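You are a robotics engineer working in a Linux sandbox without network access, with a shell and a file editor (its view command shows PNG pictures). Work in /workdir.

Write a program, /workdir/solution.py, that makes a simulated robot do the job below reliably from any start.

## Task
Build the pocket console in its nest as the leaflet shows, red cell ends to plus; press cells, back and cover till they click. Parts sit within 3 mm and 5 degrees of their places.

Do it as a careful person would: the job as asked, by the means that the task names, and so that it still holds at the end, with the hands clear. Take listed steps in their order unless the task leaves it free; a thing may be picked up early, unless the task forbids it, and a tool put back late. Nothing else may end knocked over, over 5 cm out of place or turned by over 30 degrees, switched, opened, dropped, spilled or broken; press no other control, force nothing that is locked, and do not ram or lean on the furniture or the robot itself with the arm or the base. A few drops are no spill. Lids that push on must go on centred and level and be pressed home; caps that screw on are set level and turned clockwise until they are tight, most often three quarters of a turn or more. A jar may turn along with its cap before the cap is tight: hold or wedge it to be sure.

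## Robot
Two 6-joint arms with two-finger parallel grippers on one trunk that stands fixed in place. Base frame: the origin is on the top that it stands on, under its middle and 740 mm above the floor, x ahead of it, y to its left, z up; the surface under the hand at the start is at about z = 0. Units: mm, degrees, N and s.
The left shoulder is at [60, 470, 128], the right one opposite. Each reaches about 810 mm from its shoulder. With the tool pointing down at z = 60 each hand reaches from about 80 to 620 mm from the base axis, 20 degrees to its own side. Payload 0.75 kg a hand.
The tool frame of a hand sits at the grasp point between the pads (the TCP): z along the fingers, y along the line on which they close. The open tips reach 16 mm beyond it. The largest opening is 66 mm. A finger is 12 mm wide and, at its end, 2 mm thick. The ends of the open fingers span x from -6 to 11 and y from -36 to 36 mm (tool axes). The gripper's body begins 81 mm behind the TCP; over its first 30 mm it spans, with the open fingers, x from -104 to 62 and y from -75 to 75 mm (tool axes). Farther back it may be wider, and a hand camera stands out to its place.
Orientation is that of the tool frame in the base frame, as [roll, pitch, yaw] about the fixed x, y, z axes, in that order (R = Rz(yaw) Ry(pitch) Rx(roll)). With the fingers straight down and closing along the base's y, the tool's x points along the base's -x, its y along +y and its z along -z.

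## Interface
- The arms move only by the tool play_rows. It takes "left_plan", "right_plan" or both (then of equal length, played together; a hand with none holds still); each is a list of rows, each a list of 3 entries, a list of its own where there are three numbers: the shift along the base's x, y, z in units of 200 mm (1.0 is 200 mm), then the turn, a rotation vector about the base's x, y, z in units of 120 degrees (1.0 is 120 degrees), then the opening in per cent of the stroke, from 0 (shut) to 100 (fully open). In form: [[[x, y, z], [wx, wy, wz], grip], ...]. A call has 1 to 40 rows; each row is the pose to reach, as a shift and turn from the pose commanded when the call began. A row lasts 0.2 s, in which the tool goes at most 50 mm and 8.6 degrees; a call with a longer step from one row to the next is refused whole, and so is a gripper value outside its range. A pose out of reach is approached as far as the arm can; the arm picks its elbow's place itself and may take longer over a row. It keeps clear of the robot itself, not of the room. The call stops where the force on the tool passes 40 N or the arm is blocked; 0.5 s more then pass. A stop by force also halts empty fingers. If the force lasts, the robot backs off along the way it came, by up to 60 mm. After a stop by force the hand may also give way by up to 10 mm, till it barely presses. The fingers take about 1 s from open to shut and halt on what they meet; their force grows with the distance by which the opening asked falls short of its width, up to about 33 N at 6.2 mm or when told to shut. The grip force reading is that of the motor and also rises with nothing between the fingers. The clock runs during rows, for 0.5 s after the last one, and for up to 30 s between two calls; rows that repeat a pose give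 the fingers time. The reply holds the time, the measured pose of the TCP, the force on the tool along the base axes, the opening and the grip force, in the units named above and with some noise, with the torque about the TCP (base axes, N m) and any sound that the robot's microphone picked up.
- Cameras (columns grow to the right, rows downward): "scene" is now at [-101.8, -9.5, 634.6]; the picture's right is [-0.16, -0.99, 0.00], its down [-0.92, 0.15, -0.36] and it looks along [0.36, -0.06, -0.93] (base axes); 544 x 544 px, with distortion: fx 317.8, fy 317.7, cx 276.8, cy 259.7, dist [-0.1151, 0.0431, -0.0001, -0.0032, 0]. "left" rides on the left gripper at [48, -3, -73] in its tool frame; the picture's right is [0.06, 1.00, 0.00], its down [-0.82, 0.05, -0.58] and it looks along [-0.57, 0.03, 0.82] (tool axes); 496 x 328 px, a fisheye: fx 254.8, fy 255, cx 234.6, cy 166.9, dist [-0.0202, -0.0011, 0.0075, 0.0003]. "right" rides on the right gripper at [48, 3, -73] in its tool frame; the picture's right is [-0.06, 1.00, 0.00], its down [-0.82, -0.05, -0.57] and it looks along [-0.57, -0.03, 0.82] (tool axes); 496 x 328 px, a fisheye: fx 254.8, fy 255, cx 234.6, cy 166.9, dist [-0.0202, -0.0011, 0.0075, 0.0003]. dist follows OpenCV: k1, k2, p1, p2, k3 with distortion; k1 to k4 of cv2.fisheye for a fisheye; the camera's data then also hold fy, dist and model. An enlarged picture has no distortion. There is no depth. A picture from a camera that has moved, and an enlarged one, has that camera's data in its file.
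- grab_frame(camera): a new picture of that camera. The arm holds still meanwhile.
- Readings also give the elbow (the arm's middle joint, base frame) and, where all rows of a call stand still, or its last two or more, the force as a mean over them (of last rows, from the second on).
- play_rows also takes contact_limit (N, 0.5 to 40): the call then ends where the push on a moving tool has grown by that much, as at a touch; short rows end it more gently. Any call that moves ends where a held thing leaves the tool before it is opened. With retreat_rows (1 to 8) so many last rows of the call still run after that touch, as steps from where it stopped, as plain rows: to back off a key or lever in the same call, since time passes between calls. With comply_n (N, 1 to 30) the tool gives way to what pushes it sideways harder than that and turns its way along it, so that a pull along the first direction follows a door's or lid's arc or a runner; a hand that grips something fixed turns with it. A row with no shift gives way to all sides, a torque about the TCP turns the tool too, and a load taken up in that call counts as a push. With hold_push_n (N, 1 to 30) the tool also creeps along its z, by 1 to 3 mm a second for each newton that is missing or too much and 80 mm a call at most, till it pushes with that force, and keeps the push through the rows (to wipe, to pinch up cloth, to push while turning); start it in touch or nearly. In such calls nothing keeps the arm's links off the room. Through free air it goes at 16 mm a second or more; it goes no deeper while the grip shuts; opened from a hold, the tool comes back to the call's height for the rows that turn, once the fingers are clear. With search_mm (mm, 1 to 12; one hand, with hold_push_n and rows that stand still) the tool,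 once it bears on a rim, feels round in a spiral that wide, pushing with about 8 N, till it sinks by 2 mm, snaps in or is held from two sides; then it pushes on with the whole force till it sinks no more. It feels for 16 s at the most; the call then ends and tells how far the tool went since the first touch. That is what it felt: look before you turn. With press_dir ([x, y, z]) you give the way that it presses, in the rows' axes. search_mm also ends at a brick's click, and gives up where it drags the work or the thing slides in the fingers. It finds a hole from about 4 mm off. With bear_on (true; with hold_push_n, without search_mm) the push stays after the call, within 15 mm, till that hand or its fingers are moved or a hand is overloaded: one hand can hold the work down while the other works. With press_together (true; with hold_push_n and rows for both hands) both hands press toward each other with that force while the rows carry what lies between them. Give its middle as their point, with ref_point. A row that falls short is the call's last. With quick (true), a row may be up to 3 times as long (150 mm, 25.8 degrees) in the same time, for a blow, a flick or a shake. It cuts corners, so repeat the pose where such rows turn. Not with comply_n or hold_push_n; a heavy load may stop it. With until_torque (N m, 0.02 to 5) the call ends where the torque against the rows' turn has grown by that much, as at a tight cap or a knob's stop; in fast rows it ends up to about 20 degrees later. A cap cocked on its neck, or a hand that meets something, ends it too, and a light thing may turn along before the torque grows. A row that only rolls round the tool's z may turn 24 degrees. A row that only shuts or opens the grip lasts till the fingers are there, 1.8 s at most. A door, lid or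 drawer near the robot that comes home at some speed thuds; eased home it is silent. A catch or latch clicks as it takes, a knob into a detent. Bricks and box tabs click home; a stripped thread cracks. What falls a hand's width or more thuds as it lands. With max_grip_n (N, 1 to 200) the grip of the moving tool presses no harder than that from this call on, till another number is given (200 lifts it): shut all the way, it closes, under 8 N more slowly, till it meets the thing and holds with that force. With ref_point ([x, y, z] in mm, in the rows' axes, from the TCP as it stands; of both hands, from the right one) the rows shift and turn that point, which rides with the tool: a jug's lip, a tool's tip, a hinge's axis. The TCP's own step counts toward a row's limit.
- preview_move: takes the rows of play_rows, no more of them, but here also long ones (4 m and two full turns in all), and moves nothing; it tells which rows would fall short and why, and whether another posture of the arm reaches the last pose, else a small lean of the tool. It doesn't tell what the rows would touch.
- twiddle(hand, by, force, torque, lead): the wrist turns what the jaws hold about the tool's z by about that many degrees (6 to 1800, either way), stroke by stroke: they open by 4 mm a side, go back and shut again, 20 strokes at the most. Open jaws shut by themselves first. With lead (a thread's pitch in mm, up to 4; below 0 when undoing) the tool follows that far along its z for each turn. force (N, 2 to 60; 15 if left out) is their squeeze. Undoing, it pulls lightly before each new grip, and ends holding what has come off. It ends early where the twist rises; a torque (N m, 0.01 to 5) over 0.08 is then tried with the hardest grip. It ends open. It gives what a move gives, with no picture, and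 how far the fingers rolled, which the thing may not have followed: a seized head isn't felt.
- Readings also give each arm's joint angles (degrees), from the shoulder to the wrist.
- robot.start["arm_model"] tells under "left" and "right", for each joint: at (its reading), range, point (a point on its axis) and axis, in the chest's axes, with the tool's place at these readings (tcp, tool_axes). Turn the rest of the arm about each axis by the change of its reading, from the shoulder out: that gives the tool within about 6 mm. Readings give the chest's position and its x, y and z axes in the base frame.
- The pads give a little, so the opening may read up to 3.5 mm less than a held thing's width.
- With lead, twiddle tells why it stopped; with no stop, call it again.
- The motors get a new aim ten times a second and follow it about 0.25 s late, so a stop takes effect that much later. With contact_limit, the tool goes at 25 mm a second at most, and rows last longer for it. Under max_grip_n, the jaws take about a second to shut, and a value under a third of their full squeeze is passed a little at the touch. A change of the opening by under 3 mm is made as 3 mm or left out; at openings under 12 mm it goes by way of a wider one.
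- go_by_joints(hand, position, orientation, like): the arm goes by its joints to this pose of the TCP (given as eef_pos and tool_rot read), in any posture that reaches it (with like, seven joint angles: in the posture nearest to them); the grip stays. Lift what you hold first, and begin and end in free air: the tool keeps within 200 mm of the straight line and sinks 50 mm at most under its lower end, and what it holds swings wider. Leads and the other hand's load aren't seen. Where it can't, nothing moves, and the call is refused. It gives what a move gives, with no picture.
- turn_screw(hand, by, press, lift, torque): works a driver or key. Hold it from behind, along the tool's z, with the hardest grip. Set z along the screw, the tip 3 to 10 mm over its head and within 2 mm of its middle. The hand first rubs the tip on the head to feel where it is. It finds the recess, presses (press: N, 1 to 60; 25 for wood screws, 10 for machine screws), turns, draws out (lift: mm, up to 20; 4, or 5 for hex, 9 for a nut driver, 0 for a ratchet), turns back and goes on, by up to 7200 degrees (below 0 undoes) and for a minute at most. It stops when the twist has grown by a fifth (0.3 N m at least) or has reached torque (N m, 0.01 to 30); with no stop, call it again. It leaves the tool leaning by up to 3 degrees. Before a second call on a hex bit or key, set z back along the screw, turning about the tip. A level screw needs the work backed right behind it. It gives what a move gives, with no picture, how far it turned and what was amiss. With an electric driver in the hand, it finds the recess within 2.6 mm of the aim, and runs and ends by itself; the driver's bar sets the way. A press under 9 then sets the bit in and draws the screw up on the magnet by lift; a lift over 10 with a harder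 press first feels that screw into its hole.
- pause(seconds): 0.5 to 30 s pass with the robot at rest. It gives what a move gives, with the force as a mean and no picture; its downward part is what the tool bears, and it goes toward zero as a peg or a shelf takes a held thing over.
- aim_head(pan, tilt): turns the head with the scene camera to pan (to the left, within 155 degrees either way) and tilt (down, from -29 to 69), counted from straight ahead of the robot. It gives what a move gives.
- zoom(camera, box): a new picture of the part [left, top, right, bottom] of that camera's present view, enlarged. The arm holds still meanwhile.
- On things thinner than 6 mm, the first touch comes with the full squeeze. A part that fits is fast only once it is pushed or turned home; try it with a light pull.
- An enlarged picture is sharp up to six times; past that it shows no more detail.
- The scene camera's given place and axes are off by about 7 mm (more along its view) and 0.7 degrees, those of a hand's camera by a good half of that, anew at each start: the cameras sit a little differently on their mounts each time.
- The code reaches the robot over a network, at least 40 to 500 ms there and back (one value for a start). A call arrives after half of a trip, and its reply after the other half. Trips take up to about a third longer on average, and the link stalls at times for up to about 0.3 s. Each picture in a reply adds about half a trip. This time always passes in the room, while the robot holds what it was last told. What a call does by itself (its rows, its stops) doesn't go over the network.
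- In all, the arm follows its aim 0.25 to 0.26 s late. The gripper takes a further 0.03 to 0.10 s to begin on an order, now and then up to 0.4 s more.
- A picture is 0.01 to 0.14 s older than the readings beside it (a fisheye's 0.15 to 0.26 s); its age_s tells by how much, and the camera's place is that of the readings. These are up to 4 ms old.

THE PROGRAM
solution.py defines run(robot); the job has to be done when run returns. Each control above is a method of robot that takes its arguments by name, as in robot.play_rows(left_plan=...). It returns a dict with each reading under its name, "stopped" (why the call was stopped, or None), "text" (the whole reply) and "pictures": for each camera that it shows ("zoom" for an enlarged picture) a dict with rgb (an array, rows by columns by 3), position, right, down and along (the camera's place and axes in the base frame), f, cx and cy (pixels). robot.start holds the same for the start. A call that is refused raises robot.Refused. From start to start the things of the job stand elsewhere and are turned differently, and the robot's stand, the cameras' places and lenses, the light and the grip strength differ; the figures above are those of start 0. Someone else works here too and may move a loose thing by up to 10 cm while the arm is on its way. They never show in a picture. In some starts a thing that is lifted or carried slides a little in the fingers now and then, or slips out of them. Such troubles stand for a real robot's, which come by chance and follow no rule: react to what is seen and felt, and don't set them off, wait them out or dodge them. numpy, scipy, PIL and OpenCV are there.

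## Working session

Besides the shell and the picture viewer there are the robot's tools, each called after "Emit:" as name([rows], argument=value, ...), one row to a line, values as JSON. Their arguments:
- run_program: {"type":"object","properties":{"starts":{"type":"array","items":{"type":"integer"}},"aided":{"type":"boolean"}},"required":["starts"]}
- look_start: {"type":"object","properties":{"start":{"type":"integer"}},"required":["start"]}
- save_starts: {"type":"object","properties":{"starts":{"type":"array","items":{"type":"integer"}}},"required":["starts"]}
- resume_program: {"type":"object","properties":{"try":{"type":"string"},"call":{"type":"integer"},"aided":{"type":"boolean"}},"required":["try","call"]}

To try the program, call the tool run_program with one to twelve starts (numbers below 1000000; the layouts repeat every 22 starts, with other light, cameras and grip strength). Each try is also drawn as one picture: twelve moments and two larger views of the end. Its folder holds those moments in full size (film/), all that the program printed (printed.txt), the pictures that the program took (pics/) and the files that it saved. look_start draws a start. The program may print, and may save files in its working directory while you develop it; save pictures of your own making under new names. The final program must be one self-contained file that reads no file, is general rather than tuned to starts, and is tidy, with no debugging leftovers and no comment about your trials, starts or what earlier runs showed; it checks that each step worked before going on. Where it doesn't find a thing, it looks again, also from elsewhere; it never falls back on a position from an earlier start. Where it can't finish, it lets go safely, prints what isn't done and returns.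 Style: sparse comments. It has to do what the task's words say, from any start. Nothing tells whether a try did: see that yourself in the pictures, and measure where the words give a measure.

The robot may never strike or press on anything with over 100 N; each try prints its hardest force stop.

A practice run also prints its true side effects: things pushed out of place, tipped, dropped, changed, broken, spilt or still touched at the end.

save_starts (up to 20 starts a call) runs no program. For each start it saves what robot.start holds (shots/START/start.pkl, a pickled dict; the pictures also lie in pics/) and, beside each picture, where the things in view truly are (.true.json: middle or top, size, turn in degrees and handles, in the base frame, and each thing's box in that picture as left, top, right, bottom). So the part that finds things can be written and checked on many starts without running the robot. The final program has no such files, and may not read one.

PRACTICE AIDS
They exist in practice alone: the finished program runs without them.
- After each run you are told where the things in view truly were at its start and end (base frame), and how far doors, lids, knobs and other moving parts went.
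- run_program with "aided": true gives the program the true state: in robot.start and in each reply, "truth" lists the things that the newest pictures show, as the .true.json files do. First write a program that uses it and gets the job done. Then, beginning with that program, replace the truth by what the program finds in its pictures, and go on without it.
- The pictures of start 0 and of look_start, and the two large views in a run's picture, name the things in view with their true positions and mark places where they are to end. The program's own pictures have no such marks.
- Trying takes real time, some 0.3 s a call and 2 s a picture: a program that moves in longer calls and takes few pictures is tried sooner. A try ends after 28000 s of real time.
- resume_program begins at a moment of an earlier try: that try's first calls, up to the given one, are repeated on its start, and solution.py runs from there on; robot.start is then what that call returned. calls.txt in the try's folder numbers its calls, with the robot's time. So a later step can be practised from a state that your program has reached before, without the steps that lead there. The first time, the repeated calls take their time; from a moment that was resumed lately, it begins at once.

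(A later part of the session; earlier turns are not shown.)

```bash
cd /workdir && cat src/d_shape.py src/d_tint.py src/e_models.py src/e_pose.py
```

```text
# ---------------------------------------------------------------- solid models

class Solid:
    """A convex body between two outlines with equally many corners, less any holes."""

    def __init__(self, low, high, colour=None, holes=(), traced=True):
        self.low, self.high = np.array(low, float), np.array(high, float)
        self.colour, self.holes, self.traced = colour, list(holes), traced
        corners = np.vstack([self.low, self.high])
        self.middle = corners.mean(0)
        self.radius = np.linalg.norm(corners - self.middle, axis=1).max()
        low2, high2 = np.roll(self.low, -1, 0), np.roll(self.high, -1, 0)
        caps = [np.cross(ring, np.roll(ring, -1, 0)).sum(0) for ring in (self.low, self.high)]
        normals = unit(np.vstack([np.cross(high2 - self.low, self.high - low2), caps]))
        on = np.vstack([(self.low + high2) / 2, self.low.mean(0), self.high.mean(0)])
        self.normals = normals * np.where(np.sum(normals * (on - self.middle), 1) < 0, -1, 1)[:, None]
        self.offsets = (corners @ self.normals.T).max(0)
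        n = len(self.low)
        side = self.normals[:n]
        self.edges = np.concatenate([
            np.stack([self.high, high2, side, np.tile(self.normals[-1], (n, 1))], 1),
            np.stack([self.low, low2, side, np.tile(self.normals[-2], (n, 1))], 1),
            np.stack([self.low, self.high, side, np.roll(side, 1, 0)], 1)])
        if np.linalg.norm(self.high.mean(0) - self.low.mean(0)) < 0.15:
            self.edges = self.edges[:n]

    def moved(self, T):
        return Solid(apply(T, self.low), apply(T, self.high), self.colour,
                     [h.moved(T) for h in self.holes], self.traced)

    def span(self, origin, rays):
        slope = rays @ self.normals.T
        t = (self.offsets - self.normals @ origin) / np.where(np.abs(slope) < 1e-9, 1e-9, slope)
        ins, outs = np.where(slope < -1e-9, t, -1e9), np.where(slope >= -1e-9, t, 1e9)
        return ins.max(1), outs.min(1), ins.argmax(1), outs.argmin(1)

    def hit(self, origin, rays):
        t, end, face, _ = self.span(origin, rays)
        normal = self.normals[face]
        spans = [(h, *h.span(origin, rays)) for h in self.holes]
        for hole, a, b, _, out in spans * min(len(spans), 2):
            through = (a <= t + 1e-2) & (b > t) & (b > a)
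            t = np.where(through, b, t)
            normal[through] = -hole.normals[out[through]]
        return np.where((t < end - 2e-2) & (t > 0), t, np.inf), normal

    def depth(self, points):
        """How far points lie inside (negative: at least that far outside)."""
        d = (self.offsets - points @ self.normals.T).min(-1)
        for hole in self.holes:
            d = np.minimum(d, -hole.depth(points))
        return d


def prism(outline, z0, z1, colour=None, top=None, **more):
    outline = np.asarray(outline, float)
    top = outline if top is None else np.asarray(top, float)
    return Solid(np.c_[outline, np.full(len(outline), z0)], np.c_[top, np.full(len(top), z1)], colour, **more)


def block(x0, x1, y0, y1, z0, z1, colour=None, **more):
    return prism([(x0, y0), (x1, y0), (x1, y1), (x0, y1)], z0, z1, colour, **more)


def slab(x, y, dx, dy, z0, z1, colour=None, **more):
    return block(x - dx / 2, x + dx / 2, y - dy / 2, y + dy / 2, z0, z1, colour, **more)


def circle(x, y, r, n=32):
    a = (np.arange(n) + 0.5) * 2 * np.pi / n
    return np.c_[np.cos(a), np.sin(a)] * r * (1 + 3.3 / n ** 2) + (x, y)


def disc(x, y, r, z0, z1, colour=None, r1=None, **more):
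    n = 32 if r > 4 else 20
    return prism(circle(x, y, r, n), z0, z1, colour, circle(x, y, r1 or r, n), **more)


class Shape:
    def __init__(self, solids):
        self.solids = solids
        self.middles = np.array([s.middle for s in solids])
        self.radii = np.array([s.radius for s in solids])
        traced = [(p, p is not s) for s in solids if s.traced for p in [s] + s.holes if p.traced]
        self.edges = np.concatenate([p.edges for p, _ in traced]) if traced else np.zeros((0, 4, 3))
        self.hollow = np.concatenate([np.full(len(p.edges), h) for p, h in traced] + [np.zeros(0, bool)])
        self.corners = np.vstack([np.vstack([s.low, s.high]) for s in solids])
        self.middle = (self.corners.min(0) + self.corners.max(0)) / 2
        self.size = np.linalg.norm(self.corners - self.middle, axis=1).max()

    def clearance(self, points, within):
        """The least distance of the points from the shape, negative inside, and within at the most."""
        points = points[np.linalg.norm(points - self.middle, axis=1) < self.size + within]
        near = cdist(self.middles, points) < self.radii[:, None] + within
        return min([within] + [-self.solids[k].depth(points[near[k]]).max() for k in np.flatnonzero(near.any(1))])


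def cast(bodies, origin, rays):
    """Distance, shaded colour and body number of what each ray meets; bodies are (shape, pose)."""
    distance, colour, owner = np.full(len(rays), np.inf), np.full((len(rays), 3), np.nan), np.full(len(rays), -1)
    for number, (shape, T) in enumerate(bodies):
        o, d = apply(inv(T), origin), rays @ T[:3, :3]
        to = shape.middle - o
        passing = np.flatnonzero(to @ to - (d @ to) ** 2 < shape.size ** 2)
        to = shape.middles - o
        near = np.sum(to ** 2, 1) - (d[passing] @ to.T) ** 2 < shape.radii ** 2
        for k in np.flatnonzero(near.any(0)):
            solid, which = shape.solids[k], passing[near[:, k]]
            t, normal = solid.hit(o, d[which])
            first = t < distance[which]
            which = which[first]
            distance[which], owner[which] = t[first], number
            light = 0.62 + 0.38 * (normal[first] @ T[2, :3])
            colour[which] = np.nan if solid.colour is None else np.outer(light, solid.colour)
    return distance, colour, owner


# ---------------------------------------------------------------- fitting models to edges

class Trace:
    """Points on a model's edges that a view should show, with the colour step expected across each."""

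    def __init__(self, view, shape, T, others=(), count=500):
        self.view = view
        eye = view.T[:3, 3]
        a, b, n1, n2 = shape.edges.transpose(1, 0, 2)
        toward = apply(inv(T), eye) - (a + b) / 2
        f1, f2 = np.sum(n1 * toward, 1) > 0, np.sum(n2 * toward, 1) > 0
        sharp = np.sum(n1 * n2, 1) < 0.85
        usable = np.where(sharp, f1 | f2 | shape.hollow, (f1 != f2) & ~shape.hollow)
        reach = np.linalg.norm(np.cross(b - a, unit(toward)), axis=1) / np.linalg.norm(toward, axis=1)
        ends = np.cumsum(reach * view.f[0] * usable)
        at = np.arange(1.0, ends[-1], max(2.5, ends[-1] / 12000))
        edge = np.searchsorted(ends, at)
        part = (ends[edge] - at) / (ends - np.r_[0, ends[:-1]])[edge]
        points = a[edge] + (b - a)[edge] * part[:, None]
        local = apply(inv(view.T) @ T, points)
        keep = np.flatnonzero(view.inside(view.pixel(local), 4) & (local[:, 2] > 15))
        self.spacing = max(2.5, ends[-1] / 12000) * max(1.0, len(keep) / 2 / count)
        if len(keep) > 2 * count:
            keep = keep[np.linspace(0, len(keep) - 1, 2 * count).astype(int)]
        self.edge, self.part, self.points = edge[keep], part[keep], points[keep]
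        self.tangents = unit(b - a)[self.edge]
        self.step = self.hue = np.zeros((len(keep), 3))
        self.weight = self.loose = np.ones(len(keep))
        if not len(keep):
            return
        px, normal = self.place(T)
        world = apply(T, self.points)
        rays = np.vstack([unit(world - eye), view.rays(px + 1.2 * normal), view.rays(px - 1.2 * normal)])
        distance, colour, owner = cast([(shape, T), *others], eye, rays)
        distance, colour, owner = distance.reshape(3, -1), colour.reshape(3, -1, 3), owner.reshape(3, -1)
        own = np.linalg.norm(world - eye, axis=1)
        step = colour[1] - colour[2]
        size = np.linalg.norm(step, axis=1)
        drop = np.abs(np.minimum(distance[1], 1e4) - np.minimum(distance[2], 1e4)) > 1.5 + 6 * own / view.f[0]
        touches = (np.abs(distance[1:] - own) < 0.6 + 5 * own / view.f[0]) & (owner[1:] == 0)
        covered = ((distance[1:] < own - 1.0) & (owner[1:] > 0)).any(0)
        plain = size < 12
        self.step = np.nan_to_num(unit(step)) * ~plain[:, None]
        shade = colour[1:].mean(2, keepdims=True)
        hue = np.subtract(*colour[1:] / shade)
        tinted = np.linalg.norm(hue, axis=1) > 0.08
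        mean = unit(np.add(*colour[1:] / shade))
        self.hue = np.nan_to_num(unit(hue - mean * np.sum(hue * mean, 1, keepdims=True))) * tinted[:, None]
        shaded = ~tinted & (np.abs(np.log(shade[0] / shade[1])[:, 0]) < 0.55)
        self.loose = np.where(self.step.any(1), 0.4 * shaded, 0.7)
        self.weight = np.where(plain, 0.4, np.where(shaded, 0.55, np.clip(np.nan_to_num(size, nan=70) / 70, 0.6, 1.0)))
        self.select((distance[0] > own - 0.35) & touches.any(0) & ~covered & (~plain | drop))

    def select(self, keep):
        for name in ("edge", "part", "points", "tangents", "step", "hue", "loose", "weight"):
            setattr(self, name, getattr(self, name)[keep])

    def place(self, T):
        M = inv(self.view.T) @ T
        px = self.view.pixel(apply(M, self.points))
        along = unit(self.view.pixel(apply(M, self.points + 0.1 * self.tangents)) - px)
        return px, np.c_[-along[:, 1], along[:, 0]]

    def response(self, px, normal, offsets, blur=0.0):
        """The strength of the expected edge at offsets (points, n, 2) from each point."""
        at = (px[:, None] + offsets).astype(np.float32)
        gx, gy = (cv2.remap(g, at, None, cv2.INTER_LINEAR) for g in self.view.gradients(blur))
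        g = gx * normal[:, None, :1] + gy * normal[:, None, 1:]
        size = np.linalg.norm(g, axis=2)
        aligned = size / (np.sqrt(np.sum(gx ** 2 + gy ** 2, 2)) + 0.3)
        signed = np.maximum(np.einsum("pnc,pc->pn", g, self.step), 0) ** 2 / (size + 1e-6)
        tinted = 1.5 * np.einsum("pnc,pc->pn", g, self.hue)
        return np.max([signed, tinted, self.loose[:, None] * size], 0) * aligned ** 2

    def match(self, T, reach):
        """Finds the edge across each point, within reach pixels."""
        px, normal = self.place(T)
        s = np.arange(-np.ceil(reach) - 1, np.ceil(reach) + 1.5)
        r = self.response(px, normal, s[None, :, None] * normal[:, None])
        peak = (r[:, 1:-1] >= r[:, :-2]) & (r[:, 1:-1] > r[:, 2:])
        k = 1 + np.argmax(peak * np.sqrt(r[:, 1:-1]) * np.exp(-0.7 * (s[1:-1] / reach) ** 2), 1)
        i = np.arange(len(k))
        before, here, after = r[i, k - 1], r[i, k], r[i, k + 1]
        off = s[k] + np.clip(0.5 * (after - before) / np.maximum(2 * here - before - after, 1e-6), -0.5, 0.5)
        self.normal, self.found = normal, px + off[:, None] * normal
        self.strength = np.clip((here - 0.8) / 2.0, 0, 1) * peak[i, k - 1]
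        return off

    def misses(self, T):
        return np.sum((self.view.project(apply(T, self.points)) - self.found) * self.normal, 1)

    def slopes(self, T):
        px = self.view.project(apply(T, self.points) + 0.01 * np.eye(4, 3)[:, None])
        return np.sum((px[:3] - px[3]) * self.normal, 2).T / 0.01


def scale(view, point):
    """Pixels per millimetre at a point."""
    return view.f[0] / np.linalg.norm(point - view.T[:3, 3])


class Fit:
    """A pose with the share of the model's edges that agree, and the covariance about its centre."""

    def __init__(self, T, score=0.0, count=0, doubt=None, centre=None, evidence=-np.inf):
        self.T, self.score, self.count, self.doubt, self.centre, self.evidence = T, score, count, doubt, centre, evidence


def fit(views, shape, T, others=(), reach=2.0, spread=(5, 5, 5, 5, 5, 5), prior=None, axes=np.eye(3),
        centre=None, slack=0.03, count=400, rounds=12):
    """Moves a model onto the edges in the views.

    spread is how far (mm and degrees, along axes) it may be from prior, slack how far each view may be off.
    others are the bodies round it, or a function that gives them for a view.
    """
    prior = T if prior is None else prior
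    middle = shape.middle if centre is None else np.asarray(centre, float)
    around = others if callable(others) else lambda view: others
    to_middle, frame = shift(*middle), block_diag(axes, axes)
    stiffness = [frame @ np.diag(1.0 / np.square(spread)) @ frame.T]
    for view in views:
        sight = apply(T, middle) - view.T[:3, 3]
        stiffness.append(np.linalg.inv(slack ** 2 * np.eye(3) + np.outer(sight, sight) * (0.06 / shape.size) ** 2))
    stiffness, offsets = block_diag(*stiffness), np.zeros((len(views), 3))
    traces, traced_at = {}, None
    for number in range(rounds):
        moved = np.inf if traced_at is None else np.abs(gap(traced_at, T) * np.repeat([1, shape.size / 57], 3)).max()
        if moved > 0.8 or (number == 6 and moved > 0.2):
            traces = {k: Trace(v, shape, shift(*offsets[k]) @ T, around(v), count) for k, v in enumerate(views)}
            traces, traced_at = {k: t for k, t in traces.items() if len(t.points) > 5}, T
        if not traces:
            return Fit(T)
        rows = []
        for k, trace in traces.items():
            seen = shift(*offsets[k]) @ T
            span = max(reach * scale(trace.view, apply(T, trace.points.mean(0))), 2.5)
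            trace.match(seen, span)
            J = np.zeros((len(trace.points), len(stiffness)))
            J[:, 6 + 3 * k:9 + 3 * k] = J[:, :3] = trace.slopes(seen)
            J[:, 3:6] = np.radians(np.cross((trace.points - middle) @ T[:3, :3].T, J[:, :3]))
            weight = trace.weight * trace.strength * min(1.0, 150 / len(J)) / max(1.0, span / 5) ** 2
            rows.append((J, trace.misses(seen), weight, np.full(len(J), span)))
        J, miss, weight, span = (np.concatenate(column) for column in zip(*rows))
        off, d = np.r_[gap(prior @ to_middle, T @ to_middle), offsets.ravel()], np.zeros(len(stiffness))
        for soft in (1.0, 0.5, 0.3, 0.3):
            w = weight / (1 + ((miss + J @ d) / (soft * span)) ** 2) ** 2
            H = stiffness + J.T @ (J * w[:, None])
            d = -np.linalg.solve(H, stiffness @ off + J.T @ (w * miss))
        T, offsets = nudge(T @ to_middle, d[:6]) @ inv(to_middle), offsets + d[6:].reshape(-1, 3)
        if span.max() <= 2.5 and np.abs(d).max() < 0.03:
            break
        reach *= 0.6
    agree = total = evidence = 0.0
    for k, trace in traces.items():
        fineness = scale(trace.view, apply(T, middle))
        near = max(1.2, 0.18 * fineness)
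        close = np.abs(trace.match(shift(*offsets[k]) @ T, near + 1.3)) < near
        agree += trace.weight @ (trace.strength * close)
        total += trace.weight.sum()
        evidence += trace.weight @ (trace.strength * close - 0.45) * trace.spacing / fineness
    return Fit(T, agree / total, total, np.linalg.inv(H)[:6, :6], apply(T, middle), evidence)


def slide(view, shape, T, others=(), reach=15.0, turns=(0,), count=200, steps=14):
< truncated lines 284-318 >
...n a level plane, and how much each spot differs from the bodies known to be there."""

    def __init__(self, view, bodies, middle, half, pitch):
        self.pitch, self.eye, self.points = pitch, view.T[:3, 3], lattice(middle, half, pitch)
        px = view.project(self.points)
        smooth = cv2.GaussianBlur(view.rgb, (0, 0), max(0.3, 0.35 * pitch * scale(view, middle)))
        self.tint = tint(cv2.remap(smooth, px.astype(np.float32), None, cv2.INTER_LINEAR))
        self.rays = unit(self.points - self.eye)
        distance, colour, owner = cast(bodies, self.eye, self.rays.reshape(-1, 3))
        self.distance, owner = distance.reshape(px.shape[:2]), owner.reshape(px.shape[:2])
        known = tint(colour).reshape(self.tint.shape)
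        seen = view.inside(px) & (self.rays @ view.T[:3, 2] > 0.3) & np.isfinite(known[..., 0])
        self.novelty = np.zeros(seen.shape, np.float32)
        if not seen.any():
            return
        self.tint -= np.median((self.tint - known)[seen], 0)
        for body in np.unique(owner[seen]):
            mine = seen & (owner == body)
            known[mine] += np.clip(np.median((self.tint - known)[mine], 0), -0.1, 0.1)
        step = max(1, round(1.2 / pitch))
        differences = [np.sum((self.tint - np.roll(known, (i * step, j * step), (0, 1))) ** 2, -1)
                       for i in (-1, 0, 1) for j in (-1, 0, 1)]
        least = np.nan_to_num(np.min(differences, 0)) * seen
        self.novelty = (least ** 2 / (least ** 2 + 0.13 ** 4)).astype(np.float32)

    def likeness(self, paint):
        width = 0.17 + 0.18 * np.linalg.norm(paint[:2] - tint(GREY)[:2])
        return np.exp(-0.5 * np.sum((self.tint - paint) ** 2, -1) / width ** 2).astype(np.float32)

    def matches(self, bodies, yaws, count=3):
        """The best (merit, point, yaw) for a group of bodies, judged by its colours from above."""
        size = max(np.linalg.norm(apply(T, shape.corners)[:, :2], axis=1).max() for shape, T in bodies)
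        rim = 3 + 0.1 * size
        points = lattice(np.zeros(3), (size + rim + self.pitch,) * 2, self.pitch)
        eye = np.array([0, 0, 5000.0])
        _, colour, owner = cast(bodies, eye, unit(points - eye).reshape(-1, 3))
        inside = (owner >= 0).reshape(points.shape[:2])
        paints = tint(np.where(np.isnan(colour), GREY, colour)).reshape(points.shape)
        ring = ~inside & (ndimage.distance_transform_edt(~inside) * self.pitch < rim)
        layers, left = [], inside.copy()
        while left.sum() > 0.04 * inside.sum():
            values, counts = np.unique(paints[left].round(1), axis=0, return_counts=True)
            paint = values[counts.argmax()]
            mask = left & (np.linalg.norm(paints - paint, axis=-1) < 0.15)
            left &= ~mask
            kernel = mask / inside.sum() - 0.6 * ring / ring.sum() * mask.sum() / inside.sum()
            layers.append((self.novelty * self.likeness(paint), kernel.astype(np.float32)))
        maps = []
        for yaw in yaws:
            M = cv2.getRotationMatrix2D(((len(points) - 1) / 2,) * 2, float(yaw), 1.0)
            maps.append(sum(cv2.filter2D(layer, -1, cv2.warpAffine(kernel, M, kernel.shape), borderType=cv2.BORDER_CONSTANT)
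                            for layer, kernel in layers))
        merit, best, found = np.max(maps, 0), np.argmax(maps, 0), []
        for _ in range(count):
            k = np.unravel_index(merit.argmax(), merit.shape)
            found.append((merit[k], self.points[k], yaws[best[k]]))
            merit[np.linalg.norm(self.points - self.points[k], axis=-1) < size] = -1
        return found


# ---------------------------------------------------------------- the kit
# Frames: x away from the robot, y to its left, z up, each part as it lies in the finished console.

MAT, TAN, PURPLE, STEEL, IVORY = (120, 165, 148), (205, 192, 168), (140, 95, 195), (170, 174, 184), (215, 212, 202)
ORANGE, TEAL, RED, GREEN = (225, 120, 52), (30, 140, 145), (205, 55, 55), (35, 115, 62)
WHITE, GREY, SLATE, DARK, BLACK = (215, 217, 222), (160, 163, 170), (92, 96, 110), (62, 62, 68), (46, 46, 50)
SIGNS = (-1, 1)
FLOOR, WALL = 22.0, 31.75


def face_shape():
    cuts = [slab(0, 0, 33.2, 44.2, 19.9, FLOOR), disc(9, 42, 5.55, 19, FLOOR + 0.02), disc(1, 57, 5.55, 19, FLOOR + 0.02),
            slab(-3, -50, 21.9, 7.9, 19, FLOOR), slab(-3, -50, 7.9, 21.9, 19, FLOOR)]
    solids = [slab(0, 0, 58, 144, 20, FLOOR, PURPLE, holes=cuts),
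              slab(0, 0, 33.2, 44.2, 19.1, 19.2, (160, 168, 162), traced=False),
              block(-29, -27.15, -72, 72, FLOOR, WALL, PURPLE), block(27.15, 29, -40.5, 40.5, FLOOR, WALL, PURPLE),
              disc(-16, 47, 10.2, FLOOR, 24.45, PURPLE, holes=[disc(-16, 47, 9.33, FLOOR, 24.45)])]
    solids += [disc(x, y, 7.37, FLOOR - 0.03, FLOOR + 0.04, paint, holes=[disc(x, y, 5.55, 20, 23, traced=False)])
               for x, y, paint in ((9, 42, (55, 165, 175)), (1, 57, ORANGE))]
    solids += [slab(-20.5 + 3 * i, 47, 1.2, 11.1, FLOOR - 0.03, FLOOR + 0.04, DARK) for i in range(4)]
    for x, y in ((19.5, 30), (-19.1, -32)):
        solids += [disc(x, y, 2.9, FLOOR, 32, PURPLE), disc(x, y, 1.5, 32, 35.2, PURPLE),
                   disc(x, y, 1.5, 35.2, 36.9, PURPLE, r1=0.45)]
    for b in SIGNS:
        solids += [block(-27.15, 29, b * 70.15, b * 72, FLOOR, WALL, PURPLE),
                   block(27.15, 29, b * 63.5, b * 70.15, FLOOR, WALL, PURPLE),
                   block(21.8, 23, b * 42, b * 62, FLOOR, 25.5, PURPLE),
                   disc(17, b * 66, 2.15, FLOOR, 32, PURPLE), disc(-21, b * 65.7, 2.15, FLOOR, 32, PURPLE)]
        for a in SIGNS:
            solids += [block(a * 20.5, a * 21.7, b * 19.1, b * 25.5, FLOOR, 25.7, PURPLE),
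                       block(a * 15, a * 20.5, b * 25.5, b * 26.7, FLOOR, 25.7, PURPLE),
                       block(a * 25.2, a * 26.9, b * 20, b * 28, FLOOR, 34.4, PURPLE),
                       block(a * 12, a * 20, b * 68.2, b * 69.9, FLOOR, 34.4, PURPLE)]
    return Shape(solids)


def nest_shape():
    clamps = [clamp for s in SIGNS for clamp in (block(s * 30.2, s * 37, -25.9, 25.9, 14.5, 24.3, IVORY),
                                                 block(-19.9, 19.9, s * 73, s * 80, 14.5, 24.3, IVORY))]
    return Shape([slab(0, 0, 94.1, 182.3, 0, 14.5, STEEL)] + clamps)


def tray_shape(x, y, stands):
    solids = [slab(0, 0, 2 * x, 2 * y, 0, 4, TAN), block(x - 3, x + 12, -42, 42, 0, 30, traced=False)]
    for s in SIGNS:
        solids += [block(s * x, s * (x - 2.65), -y, y, 4, 9.9, TAN),
                   block(2.65 - x, x - 2.65, s * y, s * (y - 2.65), 4, 9.9, TAN)]
    return Shape(solids + stands)


def key_tray_shape():
    stands = [(54, -14, 21.7, 21.7), (-2, 56, 15.7, 15.7), (-2, 18, 10.6, 10.6), (-2, -14.4, 10.6, 10.6),
              (-50.6, 34, 9.8, 21.9), (-50.6, -30, 9.8, 21.9), (54, -60, 18, 18), (-2, -58, 10, 25.8)]
    return tray_shape(89.8, 94.8, [slab(*stand, 4, 10, TAN) for stand in stands]
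                      + [slab(52, 46, 32, 42, 4, 10, TAN, traced=False)])


def board_tray_shape():
    cradles = [slab(x, y, 16, 5, 4, 12, TAN, traced=False) for x in (-56, -88) for y in (-61, -31)]
    return tray_shape(124.7, 94.8, cradles)


def speaker_shape():
    return Shape([disc(0, 0, 8.45, 0, 0.6, r1=9, traced=False), disc(0, 0, 9, 0.6, 4), disc(0, 0, 9, 4, 4.7, r1=6),
                  disc(0, 0, 6, 4.7, 8), disc(0, 0, 4.52, 8, 8.05, DARK), disc(0, 0, 7.5, -0.05, 0, BLACK)])


def screen_shape():
    return Shape([slab(0, 0, 39.5, 49.5, 0.1, 7.15, (120, 115, 108)), slab(0, 0, 39.5, 49.5, 7.1, 7.2, WHITE, traced=False),
                  block(-19.75, -8.8, -13.1, 13.1, 7.2, 7.28, (220, 140, 70))])


def round_key_shape(paint):
    return Shape([disc(0, 0, 4, 0, 0.9, paint, r1=4.84), disc(0, 0, 4.84, 0.9, 5.3, paint),
                  disc(0, 0, 6.3, 5.3, 11, paint, holes=[disc(0, 0, 4.35, 8.25, 11)])])


def cross_key_shape():
    return Shape([slab(0, 0, 20.6, 6.9, 0, 5.3, DARK), slab(0, 0, 6.9, 20.6, 0, 5.3, DARK),
                  disc(0, 0, 12.47, 5.3, 10.9, DARK, holes=[disc(0, 0, 9.56, 8, 10.9)])])


def shoulder_key_shape():
    return Shape([block(-1.2, 3.9, -10.6, 10.6, 0, 9.4, GREY), block(-3.85, -1.2, -12.9, 12.9, 0, 9.4, GREY)])


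def oval_pad_shape():
    a = np.linspace(0, np.pi, 17)
    end = np.c_[7.35 * np.cos(a), 7.35 * np.sin(a) + 8.45]
    solids = [prism(np.vstack([end, -end]), 3.2, 6.25, WHITE)]
    for y in (-8.5, 8.5):
        solids += [disc(0, y, 2.16, 6.25, 6.45, DARK), disc(0, y, 3.5, 0, 3.2, WHITE, traced=False)]
    return Shape(solids)


def round_pad_shape():
    dots = [disc(x, y, 2.16, 6.3, 6.5, DARK) for x, y in ((7.5, 0), (0, 7.5), (-7.5, 0), (0, -7.5))]
    return Shape([disc(0, 0, 12.57, 3.5, 5.7, WHITE), disc(0, 0, 12.57, 5.7, 6.3, WHITE, r1=11.97),
                  disc(0, 0, 8.5, 0, 3.5, WHITE, traced=False)] + dots)


def board_shape():
    solids = [slab(0, 0, 48, 134, 0, 1.55, GREEN, holes=[disc(19.5, 30, 2, -1, 1.55), disc(-19.1, -32, 2, -1, 1.55)]),
              slab(4, -48, 14, 14, 1.55, 3.05, BLACK), slab(-4, 44, 15.9, 7.7, 1.55, 3.55, BLACK),
              slab(-18.9, -48, 8.1, 9.3, 1.55, 5.2)] + [disc(x, 58, 3.15, 1.55, 8.1, (25, 35, 70)) for x in (-2, 10)]
    for x in (-13, 13):
        solids += [slab(x, 0, 11, 45.2, 1.55, 2.3, BLACK), block(x - 6.55, x + 6.55, -24.75, -22.55, 9.8, 10.7, RED)]
        for b in SIGNS:
            solids.append(block(x - 6.5, x + 6.5, b * 22.6, b * 24.7, 1.55, 10.6, BLACK))
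            solids += [block(x + a * 5.6, x + a * 7.1, b * 13, b * 19, 1.55, 7.6, BLACK) for a in SIGNS]
    return Shape(solids)


def cell_shape():
    pieces = [disc(0, 0, 5, -21.2, -10.1, RED), disc(0, 0, 5, -10.1, 21.6, DARK), disc(0, 0, 1.8, -22.2, -21.2, traced=False)]
    return Shape([piece.moved(turn(x=-90)) for piece in pieces])


def back_shape():
    cuts = [slab(0, 0, 43, 52, 14.7, 16.6), slab(0, 0, 54.3, 140.3, -1, 14.8, traced=False)]
    return Shape([slab(0, 0, 57.8, 143.8, 0, 16.6, PURPLE, holes=cuts)])


def cover_shape():
    return Shape([slab(0, 0, 46.4, 56.2, 3.5, 7, SLATE), slab(0, 0, 42, 51, 0, 3.5, SLATE, traced=False)])


@lru_cache(maxsize=None)
def jaws(width):
    """Both fingers in the hand's frame, whose origin lies between their ends."""
    solids = []
    for s in SIGNS:
        def cut(x0, x1, y0, y1):
            return [(x, s * (width / 2 + y)) for x, y in ((x0, y0), (x1, y0), (x1, y1), (x0, y1))]
        waist = cut(-19.3, 13.1, 3.95, 19.5)
        solids += [prism(waist, -40, 0, BLACK, cut(-5.04, 5.04, -0.13, 1.45)),
                   prism(cut(-27, 18, 6.2, 24), -62, -40, BLACK, waist, traced=False),
                   prism(cut(10, 27, 6, 24), -68, -54, BLACK, cut(10, 25, 5.5, 23), traced=False)]
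    shape = Shape(solids)
    outer = shape.edges[:, :2, 2].max(1) > -39
    shape.edges, shape.hollow = shape.edges[outer], shape.hollow[outer]
    return shape


def skin(solid, pitch, part=1.0):
    """Points all over a solid's sides, from its high end over the given part of its length."""
    length, points = np.linalg.norm(solid.high - solid.low, axis=1).max() * part, []
    for s in np.linspace(0, part, 2 + int(length / pitch)):
        ring = solid.high + s * (solid.low - solid.high)
        for a, b in zip(ring, np.roll(ring, -1, 0)):
            points.append(np.linspace(a, b, 1 + int(np.linalg.norm(b - a) / pitch), endpoint=False))
    return np.vstack(points)


@lru_cache(maxsize=None)
def hand_points(width):
    """The fingers, with the strips that their ends sweep on the way in, and the bulk behind them."""
    fingers = jaws(width).solids
    swept = [block(-5, 5, s * width / 2, s * (width / 2 + 0.1), -12, 0) for s in SIGNS]
    bulk = [block(-108, 58, -75, 75, -127, -96), block(-40, 40, -40, 40, -230, -127),
            slab(0, 0, 42, 42, -25, 0).moved(shift(44, 0, -88) @ turn(y=-35))]
    return (np.vstack([skin(f, 1.3, 0.3) for f in fingers[::3]] + [skin(s, 2.0) for s in swept]
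                      + [skin(f, 5.0) for f in fingers]), np.vstack([skin(b, 18.0) for b in bulk]))


TABLE = Shape([block(-400, 900, -900, 900, -30, 0, MAT, traced=False)]), np.eye(4)
FEET = Shape([prism(circle(60, y, r, 8), z0, z1, traced=False) for y in (-470, 470)
              for r, z0, z1 in ((105, 0, 12.5), (65, 12.5, 80))] + [disc(0, 0, 48, 0, 40, traced=False)]), np.eye(4)
POST_AND_LEAFLET = Shape([disc(0, 0, 34, 40, 600), prism([(318, -330), (600, -330), (600, 330), (318, 330)], 0, 270,
                                                         top=[(390, -330), (600, -330), (600, 330), (390, 330)])]), np.eye(4)


# ---------------------------------------------------------------- how a loose part lies

def attitudes(part):
    """Rotations that cover the ways in which a part can come to rest."""
    found = []
    for tilt in np.arange(0, 181, 15 if part.shape.size < 20 else 90):
        flat = tilt in (0, 180)
        if flat or tilt == 90 or part.axis == 2 or part.turns == 4:
            ways = [0] if flat else np.linspace(0, 360, int(20 * np.sin(np.radians(tilt))) + 1, endpoint=False)
            spins = [0] if part.axis == 2 else np.arange(0, 360 / part.turns, 15 if flat else 90)
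            found += [turn(z=way) @ turn(y=tilt) @ turn(z=spin) for way in ways for spin in spins]
    return found


def meet(eyes, points, prior):
    """The place nearest to the lines from the eyes through the points."""
    across = [np.eye(3) - np.outer(unit(p - eye), unit(p - eye)) for eye, p in zip(eyes, points)]
    return np.linalg.solve(sum(across) + 0.003 * np.eye(3), sum(a @ eye for a, eye in zip(across, eyes)) + 0.003 * prior)


def recognise(views, part, point, around):
    """Finds a part's pose near a point, from views of several sides."""
    shape, eyes, others = part.shape, [view.T[:3, 3] for view in views], [around(view) for view in views]

    def refine(T):
        return fit(views, shape, T, around, 0.13 * shape.size, (3, 3, 3, 12, 12, 12), slack=0.25, count=120)

    for reach, stride in ((7.0, 4), (3.5, 1)):
        ranked = []
        for R in attitudes(part)[::stride]:
            T = shift(*point) @ R @ shift(*-shape.middle)
            slid = [slide(view, shape, T, near, reach, count=60, steps=5) for view, near in zip(views, others)]
            middle = meet(eyes, [apply(S, shape.middle) for S, _ in slid], point)
            ranked.append((sum(evidence for _, evidence in slid), shift(*middle - point) @ T))
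        ranked = [T for _, T in sorted(ranked, key=lambda entry: -entry[0])]
        point = np.median([apply(T, shape.middle) for T in ranked[:5]], 0)
    tried = []
    for T in ranked:
        if len(tried) < 8 and all(np.linalg.norm(gap(other, part.like(T, other))[3:]) > 20 for other in tried):
            tried.append(T)
    best = max(map(refine, tried), key=lambda found: found.evidence)
    if part.turns == 4:
        best = max([best] + [refine(best.T @ turn(z=spin)) for spin in range(10, 90, 10)], key=lambda found: found.evidence)
    return best
```

```bash
cd /workdir && tail -n 20 src/d_shape.py; head -n 20 src/d_tint.py; cat src/f_arm.py
```

```text
def slide(view, shape, T, others=(), reach=15.0, turns=(0,), count=200, steps=14):
    """Tries a model at shifts across the view, and turned about the upright; gives the best pose and its evidence."""
    trace, best = Trace(view, shape, T, others, count), (T, -np.inf)
    if len(trace.points) < 6:
        return T, 0.0
    middle = apply(T, trace.points.mean(0))
    fineness = scale(view, middle)
    grid = np.linspace(-1, 1, 2 * int(np.clip(reach * fineness / 2, 2, steps)) + 1) * reach * fineness
    offsets = np.stack(np.meshgrid(grid, grid), -1).reshape(1, -1, 2)
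    for angle in turns:
        turned = shift(*middle) @ turn(z=angle) @ shift(*-middle) @ T
        r = trace.response(*trace.place(turned), offsets, round(grid[1] - grid[0]) * 0.45)
        evidence = trace.weight @ (r / (r + 5.0) - 0.3) * trace.spacing / fineness
        k = np.argmax(evidence)
        if evidence[k] > best[1]:
            at = view.project(middle)
            eye, swing = view.T[:3, 3], between(*view.rays([at, at + offsets[0, k]]))
            best = shift(*(eye + swing @ (middle - eye) - middle)) @ turned, evidence[k]
    return best


# ---------------------------------------------------------------- finding things by colour

def tint(rgb):
    """Two measures of hue and a lightly weighted one of brightness."""
    log = np.log(np.asarray(rgb, np.float32) + 8)
    return np.stack([log[..., 0] - log[..., 1], log[..., 2] - log[..., 1], 0.3 * log.mean(-1)], -1)


def lattice(middle, half, pitch):
    steps = [np.arange(-int(h / pitch), int(h / pitch) + 1) * pitch for h in half]
    return np.stack(np.meshgrid(*steps, [0.0], indexing="ij"), -1)[:, :, 0] + middle


class Sheet:
    """A view laid out on a level plane, and how much each spot differs from the bodies known to be there."""

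    def __init__(self, view, bodies, middle, half, pitch):
        self.pitch, self.eye, self.points = pitch, view.T[:3, 3], lattice(middle, half, pitch)


# ---------------------------------------------------------------- the arms

class Trouble(Exception):
    """A step did not work out."""


class Lost(Trouble):
    """A part is not where it was thought to be."""


TIP = pose([3.7, 0, 15.3], rot([0, 0.4, 0]))


def approach(hand):
    """The way in which a hand comes up to its work."""
    return hand[:3, 2] if slant(hand) > 28 else np.array([0, 0, -1.0])


class Calibration:
    """Kalman filter for the errors of the arms and the head, and for where the fixtures stand."""

    def __init__(self):
        self.x, self.P, self.slots = np.zeros(0), np.zeros((0, 0)), {}

    def enter(self, key, value, spread):
        if key not in self.slots:
            self.slots[key] = slice(len(self.x), len(self.x) + len(value))
            self.x, self.P = np.r_[self.x, value], block_diag(self.P, np.eye(len(value)))
        slot = self.slots[key]
        self.P[slot], self.P[:, slot] = 0, 0
        self.x[slot], self.P[slot, slot] = value, np.diag(np.square(spread))

    def of(self, key):
        return self.x[self.slots[key]]

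    def miss(self, eye, fixture, seen, centre, x):
        """How far the fixture's place is from where the eye saw it, and how that changes with the estimate."""
        def at(x):
            return gap(eye.posed(x[self.slots[eye]]) @ seen @ centre, fixture.posed(x[self.slots[fixture]]) @ centre)

        r, J = at(x), np.zeros((6, len(x)))
        for k in np.r_[self.slots[eye], self.slots[fixture]]:
            J[:, k] = (at(x + 0.01 * (np.arange(len(x)) == k)) - r) / 0.01
        return r, J

    def doubt(self, eye, fixture):
        J = self.miss(eye, fixture, inv(eye.T) @ fixture.T, np.eye(4), self.x)[1]
        return np.sqrt(np.trace((J @ self.P @ J.T)[:3, :3]))

    def observe(self, eye, fixture, found):
        """Takes in a fit of a fixture; what the errors do not explain becomes the eye's trim for that place."""
        seen, centre = inv(eye.T) @ found.T, shift(*apply(inv(found.T), found.centre))
        slot, x, eye.trim = self.slots[fixture], self.x, np.zeros(3)
        self.P[slot, slot] += np.diag(np.square([0.15, 0.15, 0.02, 0.05]))
        noise = 2 * found.doubt + np.diag(np.square([0.3, 0.3, 0.3, 0.12, 0.12, 0.12]))
        for _ in range(2):
            r, J = self.miss(eye, fixture, seen, centre, x)
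            r = r + J @ (self.x - x)
            S = J @ self.P @ J.T + noise
            surprise = r @ np.linalg.solve(S, r)
            gain = self.P @ J.T @ np.linalg.inv(S + noise * max(0.0, surprise / 12 - 1))
            x = self.x - gain @ r
        self.x, self.P = x, self.P - gain @ J @ self.P
        eye.trim = self.miss(eye, fixture, seen, centre, x)[0][:3]


class Eye:
    """Something that carries a camera."""

    def __init__(self, robot, name, calibration, picture):
        self.robot, self.name, self.calibration = robot, name, calibration
        self.lens, self.camera, self.trim = View(picture), np.eye(4), np.zeros(3)

    @property
    def T(self):
        return self.posed(self.calibration.of(self))

    def picture(self, point=None, radius=0.0):
        """The whole picture, or an enlarged one of a ball round a point."""
        lens = self.lens
        lens.T = self.T @ self.camera
        if point is None:
            return self.placed(View(self.robot.grab_frame(camera=self.name)["pictures"][self.name]))
        half = np.clip(radius * scale(lens, point), lens.size[0] / 12, lens.size.min() / 2 - 1)
        u, v = np.clip(lens.project(point), half, lens.size - half)
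        box = [float(edge) for edge in (u - half, v - half, u + half, v + half)]
        return self.placed(View(self.robot.zoom(camera=self.name, box=box)["pictures"]["zoom"]))


class Head(Eye):
    def __init__(self, robot, calibration):
        robot.aim_head(pan=0, tilt=68)
        super().__init__(robot, "scene", calibration, robot.grab_frame(camera="scene")["pictures"]["scene"])
        self.mount = self.lens.T
        calibration.enter(self, np.zeros(6), [7, 7, 9, 0.7, 0.7, 0.7])

    def posed(self, errors):
        return shift(*self.trim) @ nudge(self.mount, errors)

    def placed(self, view):
        view.T, view.own = self.T, []
        return view


class Play:
    """A cloud of guesses at each joint's dead band, narrowed by how the joints answer small commands."""

    BAND = np.array([0.28, 1.05, 0.5, 0.14, 0.25, 0.15])
    CREEP = np.array([0.085, 0.03, 0.1, 0.2, 0.12, 0.2])
    random = np.random.default_rng(0)

    def __init__(self, middle, turning):
        self.turning = turning
        self.middle = middle + self.scatter([0.035, 0.1, 0.07, 0.04, 0.07, 0.07], 0.13)
        self.band = self.BAND * (1 + self.scatter([0.2, 0.08, 0.15, 0.2, 0.25, 0.2], 0))

    def scatter(self, each, turned):
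        noise = self.random.normal(size=(200, 9))
        return noise[:, :6] * each + turned * noise[:, 6:] @ self.turning.T

    def motion(self, lag):
        beyond = lag[..., None, :] - self.middle
        return beyond - (1 - self.CREEP) * np.clip(beyond, -self.band, self.band)

    def learn(self, lag, moved):
        guessed = self.motion(lag) + self.scatter(0.035, 0.035)
        state = np.c_[self.middle, self.band]
        a, b = state - state.mean(0), guessed - guessed.mean(0)
        state += (moved - guessed) @ np.linalg.solve(b.T @ b, b.T @ a)
        self.middle, self.band = state[:, :6] + self.scatter(0.04, 0.045), np.maximum(state[:, 6:], 0.04)

    def best(self, lag, coupling, slopes, goal):
        """The change of the first three joints' commands that comes nearest to a goal for slopes @ motion."""
        wanted = np.linalg.solve(slopes[:3] @ coupling, goal[:3])
        mean, spread = (self.middle.mean(0) - lag)[:3] + wanted, np.diag((self.BAND[:3] + np.abs(wanted) / 2) ** 2)
        for _ in range(6):
            tries = self.random.multivariate_normal(mean, spread, 100)
            misses = self.motion(lag + tries @ coupling.T) @ slopes.T - goal
            cost = np.sum(misses.mean(1) ** 2 + 0.4 * misses.var(1), 1) + 0.1 * np.sum(tries ** 2, 1)
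            best = tries[np.argsort(cost)[:12]]
            mean, spread = best[:4].mean(0), 1.5 * np.cov(best.T)
        return best[0]


class Arm(Eye):
    """Moves one hand in the calibrated frame, making up for each joint's sag and friction."""

    FRICTION = np.array([0.2, 1.0, 0.38, 0.08, 0.12, 0.12])
    STIFFNESS = np.array([130.0, 130.0, 227.0, 78.0, 100.0, 20.0])

    def __init__(self, robot, name, calibration):
        start = robot.start
        super().__init__(robot, name, calibration, start["pictures"][name])
        chest = pose(start["chest position"], Rotation.from_matrix(np.array(start["chest axes"]).T).as_matrix())
        self.chain = Chain(start["arm_model"][name], chest)
        self.base = self.chain.point[1]
        calibration.enter(self, np.zeros(12), [0.8, 0.6, 0.4, 3, 3, 3, 0.4, 0.4, 0.6, 0.25, 0.25, 0.25])
        self.read(start)
        self.mount = inv(self.tool) @ self.lens.T
        self.camera = inv(TIP) @ self.mount
        self.command, self.opening, self.squeeze, self.load = self.tool, 66, 15.0, None
        self.play, self.lost, self.calibrated, self.clicked = None, True, False, False

    def read(self, reply):
        name = self.name
        self.tool = pose(reply[name + "_eef_pos"],
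                         Rotation.from_euler("xyz", reply[name + "_tool_rot"], degrees=True).as_matrix())
        self.q = self.chain.ik(self.tool, np.array(reply[name + "_joint angles"])[self.chain.live])
        self.width, self.reply = reply[name + "_grip_width"], reply

    def placed(self, view):
        self.tool = view.T @ inv(self.mount)
        self.q = self.chain.ik(self.tool, self.q)
        view.T, view.own = self.T @ self.camera, [(jaws(round(2 * self.width) / 2), self.T)]
        return view

    def errors(self, errors=None):
        errors = self.calibration.of(self) if errors is None else errors
        return errors[:6], TIP @ nudge(np.eye(4), errors[6:])

    def posed(self, errors=None, q=None):
        offsets, tip = self.errors(errors)
        return shift(*self.trim) @ self.chain.fk((self.q if q is None else q) + offsets) @ tip

    def solve(self, T, near=None, margin=8):
        """Joint readings that put the hand at T with the wrist unflipped, or None."""
        offsets, tip = self.errors()
        tool = shift(*-self.trim) @ T @ inv(tip)
        if near is None:
            out = tool[:3, 3] - 220 * tool[:3, 2] - self.base
            waist = self.chain.at[0] + self.chain.axis[0, 2] * wrap(np.degrees(
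                np.arctan2(out[1], out[0]) - np.arctan2(*(self.chain.point[4] - self.base)[1::-1])))
            near = np.array([waist, 0.0, 110.0, 0.0, 70.0, 0.0])
            axis = self.chain.forward(near)[1][3:, 5]
            level = between(tool[:3, 2], self.chain.fk(near)[:3, 2]) @ tool[:3, :3]
            near[5] = rotvec(level @ self.chain.fk(near)[:3, :3].T) @ axis
        q = self.chain.ik(tool, near + offsets)
        if np.abs(gap(self.chain.fk(q), tool)).max() > 0.01:
            return None
        q = wrap(q - offsets)
        within = np.all((q > self.chain.range[:, 0] + margin) & (q < self.chain.range[:, 1] - margin))
        return q if within and abs(q[3]) < 110 - 2 * margin and min(q[2], q[4]) > 6 + 2 * margin else None

    def above(self, T, height):
        """The pose that much higher, set more upright where the arm's reach asks for it."""
        upright = pose(T[:3, 3], between(T[:3, 2], [0, 0, -1.0]) @ T[:3, :3])
        poses = [shift(z=height) @ blend(T, upright, s) for s in (0, 0.3, 0.6, 1)]
        return next((P for P in poses if self.solve(P, margin=3) is not None), poses[0])

    def joints(self, T, near=None):
        q = self.solve(T, near, margin=2)
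        if q is None:
            raise Trouble(f"the {self.name} arm cannot reach {np.round(T[:3, 3])}")
        return q

    def route(self, poses, q=None):
        """Joint readings through the poses that keep the fingertips on straight lines."""
        path = [self.q if q is None else q]
        for T in poses:
            a = path[-1]
            b = self.joints(T, a if np.linalg.norm(gap(self.posed(q=a), T)[3:]) < 30 else None)
            A, B = (apply(self.chain.fk(end), TIP[:3, 3]) for end in (a, b))
            length = np.linalg.norm(B - A)
            steps = np.linspace(0, 1, 2 + int(max(length / 30, np.abs(b - a).max() / 7)))
            for s in np.r_[steps[1:-1], 0.15 * steps[-2] + 0.85]:
                q = a + s * (b - a)
                on_line = pose(A + s * (B - A), (self.chain.fk(q) @ TIP)[:3, :3])
                path.append(self.chain.ik(on_line @ inv(TIP), q))
            path.append(b)
        return path[1:]

    def batches(self, poses):
        """Cuts commanded poses into the rows of calls."""
        steps, start, last = [], self.command, self.command
        for T in poses:
            d = gap(last, T)
            n = int(max(np.linalg.norm(d[:3]) / 48, np.linalg.norm(d[3:]) / 8.4)) + 1
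            steps, last = steps + [blend(last, T, (i + 1) / n) for i in range(n)], T
        while steps:
            rows = []
            while steps and len(rows) < 40 and not (rows and np.linalg.norm(rows[-1][1]) > 1.37):
                last = steps.pop(0)
                d = gap(start, last)
                rows.append([(d[:3] / 200).tolist(), (d[3:] / 120).tolist(), self.opening / 0.66])
            start = last
            yield {self.name + "_plan": rows}, last

    def lead(self, q):
        """By how much the joints' commands exceed their readings when friction bears none of the arm's weight."""
        reach = np.linalg.norm((self.chain.fk(q)[:3, 3] - self.base)[:2])
        return np.array([0, -0.5 - 0.0017 * reach, -0.3, 0, 0.02, 0])

    def at_rest(self, q):
        return self.chain.fk(q + self.lead(q))

    def send(self, poses):
        for plan, self.command in self.batches(poses):
            self.read(self.robot.play_rows(max_grip_n=self.squeeze, **plan))
            self.clicked |= "click" in self.reply["text"].lower()
            if self.reply["stopped"]:
                self.command, self.lost, self.play = self.tool, True, None
                raise Trouble(f"the {self.name} arm was stopped: {self.reply['stopped']}")

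    def can_go(self, path):
        """Asks the robot whether its own body is in the way."""
        plan = next(self.batches([self.at_rest(q) for q in path]))[0]
        return "fall short" not in self.robot.preview_move(**plan)["text"]

    def regain(self):
        """Commands the present pose outright, in free air, so that the command is known again."""
        T = self.at_rest(self.q)
        like = np.zeros(7)
        like[self.chain.live] = self.q
        self.read(self.robot.go_by_joints(hand=self.name, position=T[:3, 3].tolist(), like=like.tolist(),
                                          orientation=Rotation.from_matrix(T[:3, :3]).as_euler("xyz", True).tolist()))
        self.command, self.lost, self.play = T, False, None

    def follow(self, path):
        """Goes along joint readings, leaning into each joint's friction on the way and easing off at the end."""
        aims, way, last = [], np.zeros(6), self.q
        for q in path:
            way = np.where(np.abs(q - last) > 0.012, np.sign(q - last), way)
            aims.append(self.chain.fk(q + self.lead(q) + way * self.FRICTION))
            last = q
        self.play = None
        self.send(aims + aims[-1:] + [self.chain.fk(last + self.lead(last) + way * self.FRICTION * [0, 0.6, 0, 0, 0, 0])])
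        if np.abs(self.q - last).max() > 4:
            self.command, self.lost = self.at_rest(self.q), True
            raise Trouble(f"the {self.name} arm fell short")

    def move(self, *poses):
        self.follow(self.route(poses))

    def slopes(self):
        """The fingertips' motion for each joint."""
        tool, J = self.chain.forward(self.q)
        J[:3] += np.radians(np.cross(J[3:].T, tool[:3, :3] @ TIP[:3, 3]).T)
        return J

    def wind(self, force):
        """How far the joints' commands must lead for the fingertips to exert a force."""
        return np.degrees(np.degrees(force @ self.slopes()[:3])) / 1000 / self.STIFFNESS

    def left(self, T):
        """The shift of the load, or of the empty fingertips, that is left till the hand is at T."""
        point = self.load.local if self.load else np.eye(4)
        return gap(self.T @ point, T @ point)[:3]

    def align(self, T, within):
        """Turns the hand like T; the robot follows turns only to some tenths of a degree."""
        for _ in range(5):
            miss = gap(self.T, T)[3:]
            if abs(miss[2]) < within and np.linalg.norm(miss[:2]) < within + 0.6:
                return
            self.play = None
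            self.send([nudge(self.command @ TIP, np.r_[np.zeros(3), miss]) @ inv(TIP)] * 2)

    def step(self, move, T, force=np.zeros(3), least=-np.inf):
        """Shifts the fingertips a little, turned like T; learns from it if they made the least share of the move."""
        before, slopes, wind = self.q, self.slopes(), self.wind(force)
        aim = self.chain.ik(self.command, before)
        rates = np.linalg.inv(self.chain.forward(aim)[1])
        self.play = self.play or Play(self.lead(before), rates[:, 3:])
        shifting = np.linalg.inv(rates[:3, :3])
        weights = np.r_[1, 1, 0.85, np.full(3, 0.1 + (self.load.shape.size / 200 if self.load else 0))]
        goal = np.r_[move, np.clip(gap(self.T, T)[3:], -1, 1)]
        change = self.play.best(aim - before - wind, rates[:, :3] @ shifting, weights[:, None] * slopes, weights * goal)
        self.send([shift(*shifting @ change) @ self.command] * 2)
        if slopes[:3] @ (self.q - before) @ move / (move @ move + 1e-6) > least:
            self.play.learn(self.chain.ik(self.command, before) - before - wind, self.q - before)

    def creep(self, T, within=(0.4, 0.7), pace=3.0, tries=14):
        """Steps to T through free air, keeping to the line of approach."""
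        axis = approach(T)
        for _ in range(tries):
            left = self.left(T)
            along, across = left @ axis, left - (left @ axis) * axis
            if np.linalg.norm(across) < within[0] and abs(along) < within[1]:
                break
            on = np.clip(0.75 * along, -pace, pace) * np.clip(2 - np.linalg.norm(across) / (within[0] + 0.6), 0, 1)
            self.step(np.clip(across, -4, 4) + on * axis, T)

    def guide(self, T, bound=0.0, pace=1.5):
        """Goes to T along the line of approach, unless something stops the hand; gives the way that is left.

        Over the last stretch, as long as bound, it lets itself be led a little to the side.
        """
        axis = approach(T) * np.sign(self.left(T) @ approach(T))
        force, along = 0.0, self.left(T) @ axis
        while along > 0.4 and force < 2.5:
            across, before = np.clip(self.left(T) - along * axis, -1.2, 1.2), along
            if along < bound:
                across *= max(0.0, 1 - 0.5 / (np.linalg.norm(across) + 1e-6))
            self.step(across + min(along + 0.1, pace) * axis, T, force * axis, 0.2)
            along = self.left(T) @ axis
            force = force + 0.7 if before - along < 0.3 else max(0.0, force - 0.4 * (before - along))
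        self.step(np.zeros(3), T, least=np.inf)
        return self.left(T) @ axis

    def push(self, force):
        """Winds the joints up so that the fingertips press straight down with so many newtons more."""
        aim, n = self.chain.ik(self.command, self.q), 2 + int(abs(force) / 4)
        self.send([self.chain.fk(aim + self.wind([0, 0, -force * (k + 1) / n])) for k in range(n)])

    def set_opening(self, width):
        width = int(np.clip(round(width), 0, 66))
        if width != self.opening:
            self.opening = width
            self.send([self.command] * 3)

    def find_fingers(self):
        """Measures how the camera sits on the hand."""
        views = []
        for width in (66, 24):
            self.set_opening(width)
            tips = [apply(self.T, [0, y, -4]) for y in ((-33, 33) if width > 30 else (0,))]
            views.append([self.picture(tip, 24) for tip in tips])
            for view in views[-1]:
                view.T = self.camera
        starts = [shift(x, y, z) for x, y, z in ((0, 0, 0), (4, 4, 0), (4, -4, 0), (-4, 4, 0), (-4, -4, 0))]
        spread = (5, 5, 5, 0.4, 0.4, 0.4)
        rough = max((fit(views[0], jaws(66), T, reach=4, spread=spread, prior=np.eye(4), count=150) for T in starts),
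                    key=lambda found: found.score)
        fits = [fit(group, jaws(width), rough.T, reach=1, spread=spread, prior=np.eye(4), centre=np.zeros(3))
                for group, width in zip(views, (66, 24))]
        if min(found.score for found in fits) < 0.6:
            raise Trouble(f"the {self.name} fingers were not made out")
        weights = [np.linalg.inv(found.doubt) for found in fits]
        mean = np.linalg.solve(sum(weights), sum(w @ gap(np.eye(4), found.T) for w, found in zip(weights, fits)))
        self.camera = inv(nudge(np.eye(4), mean)) @ self.camera
        self.set_opening(66)
```

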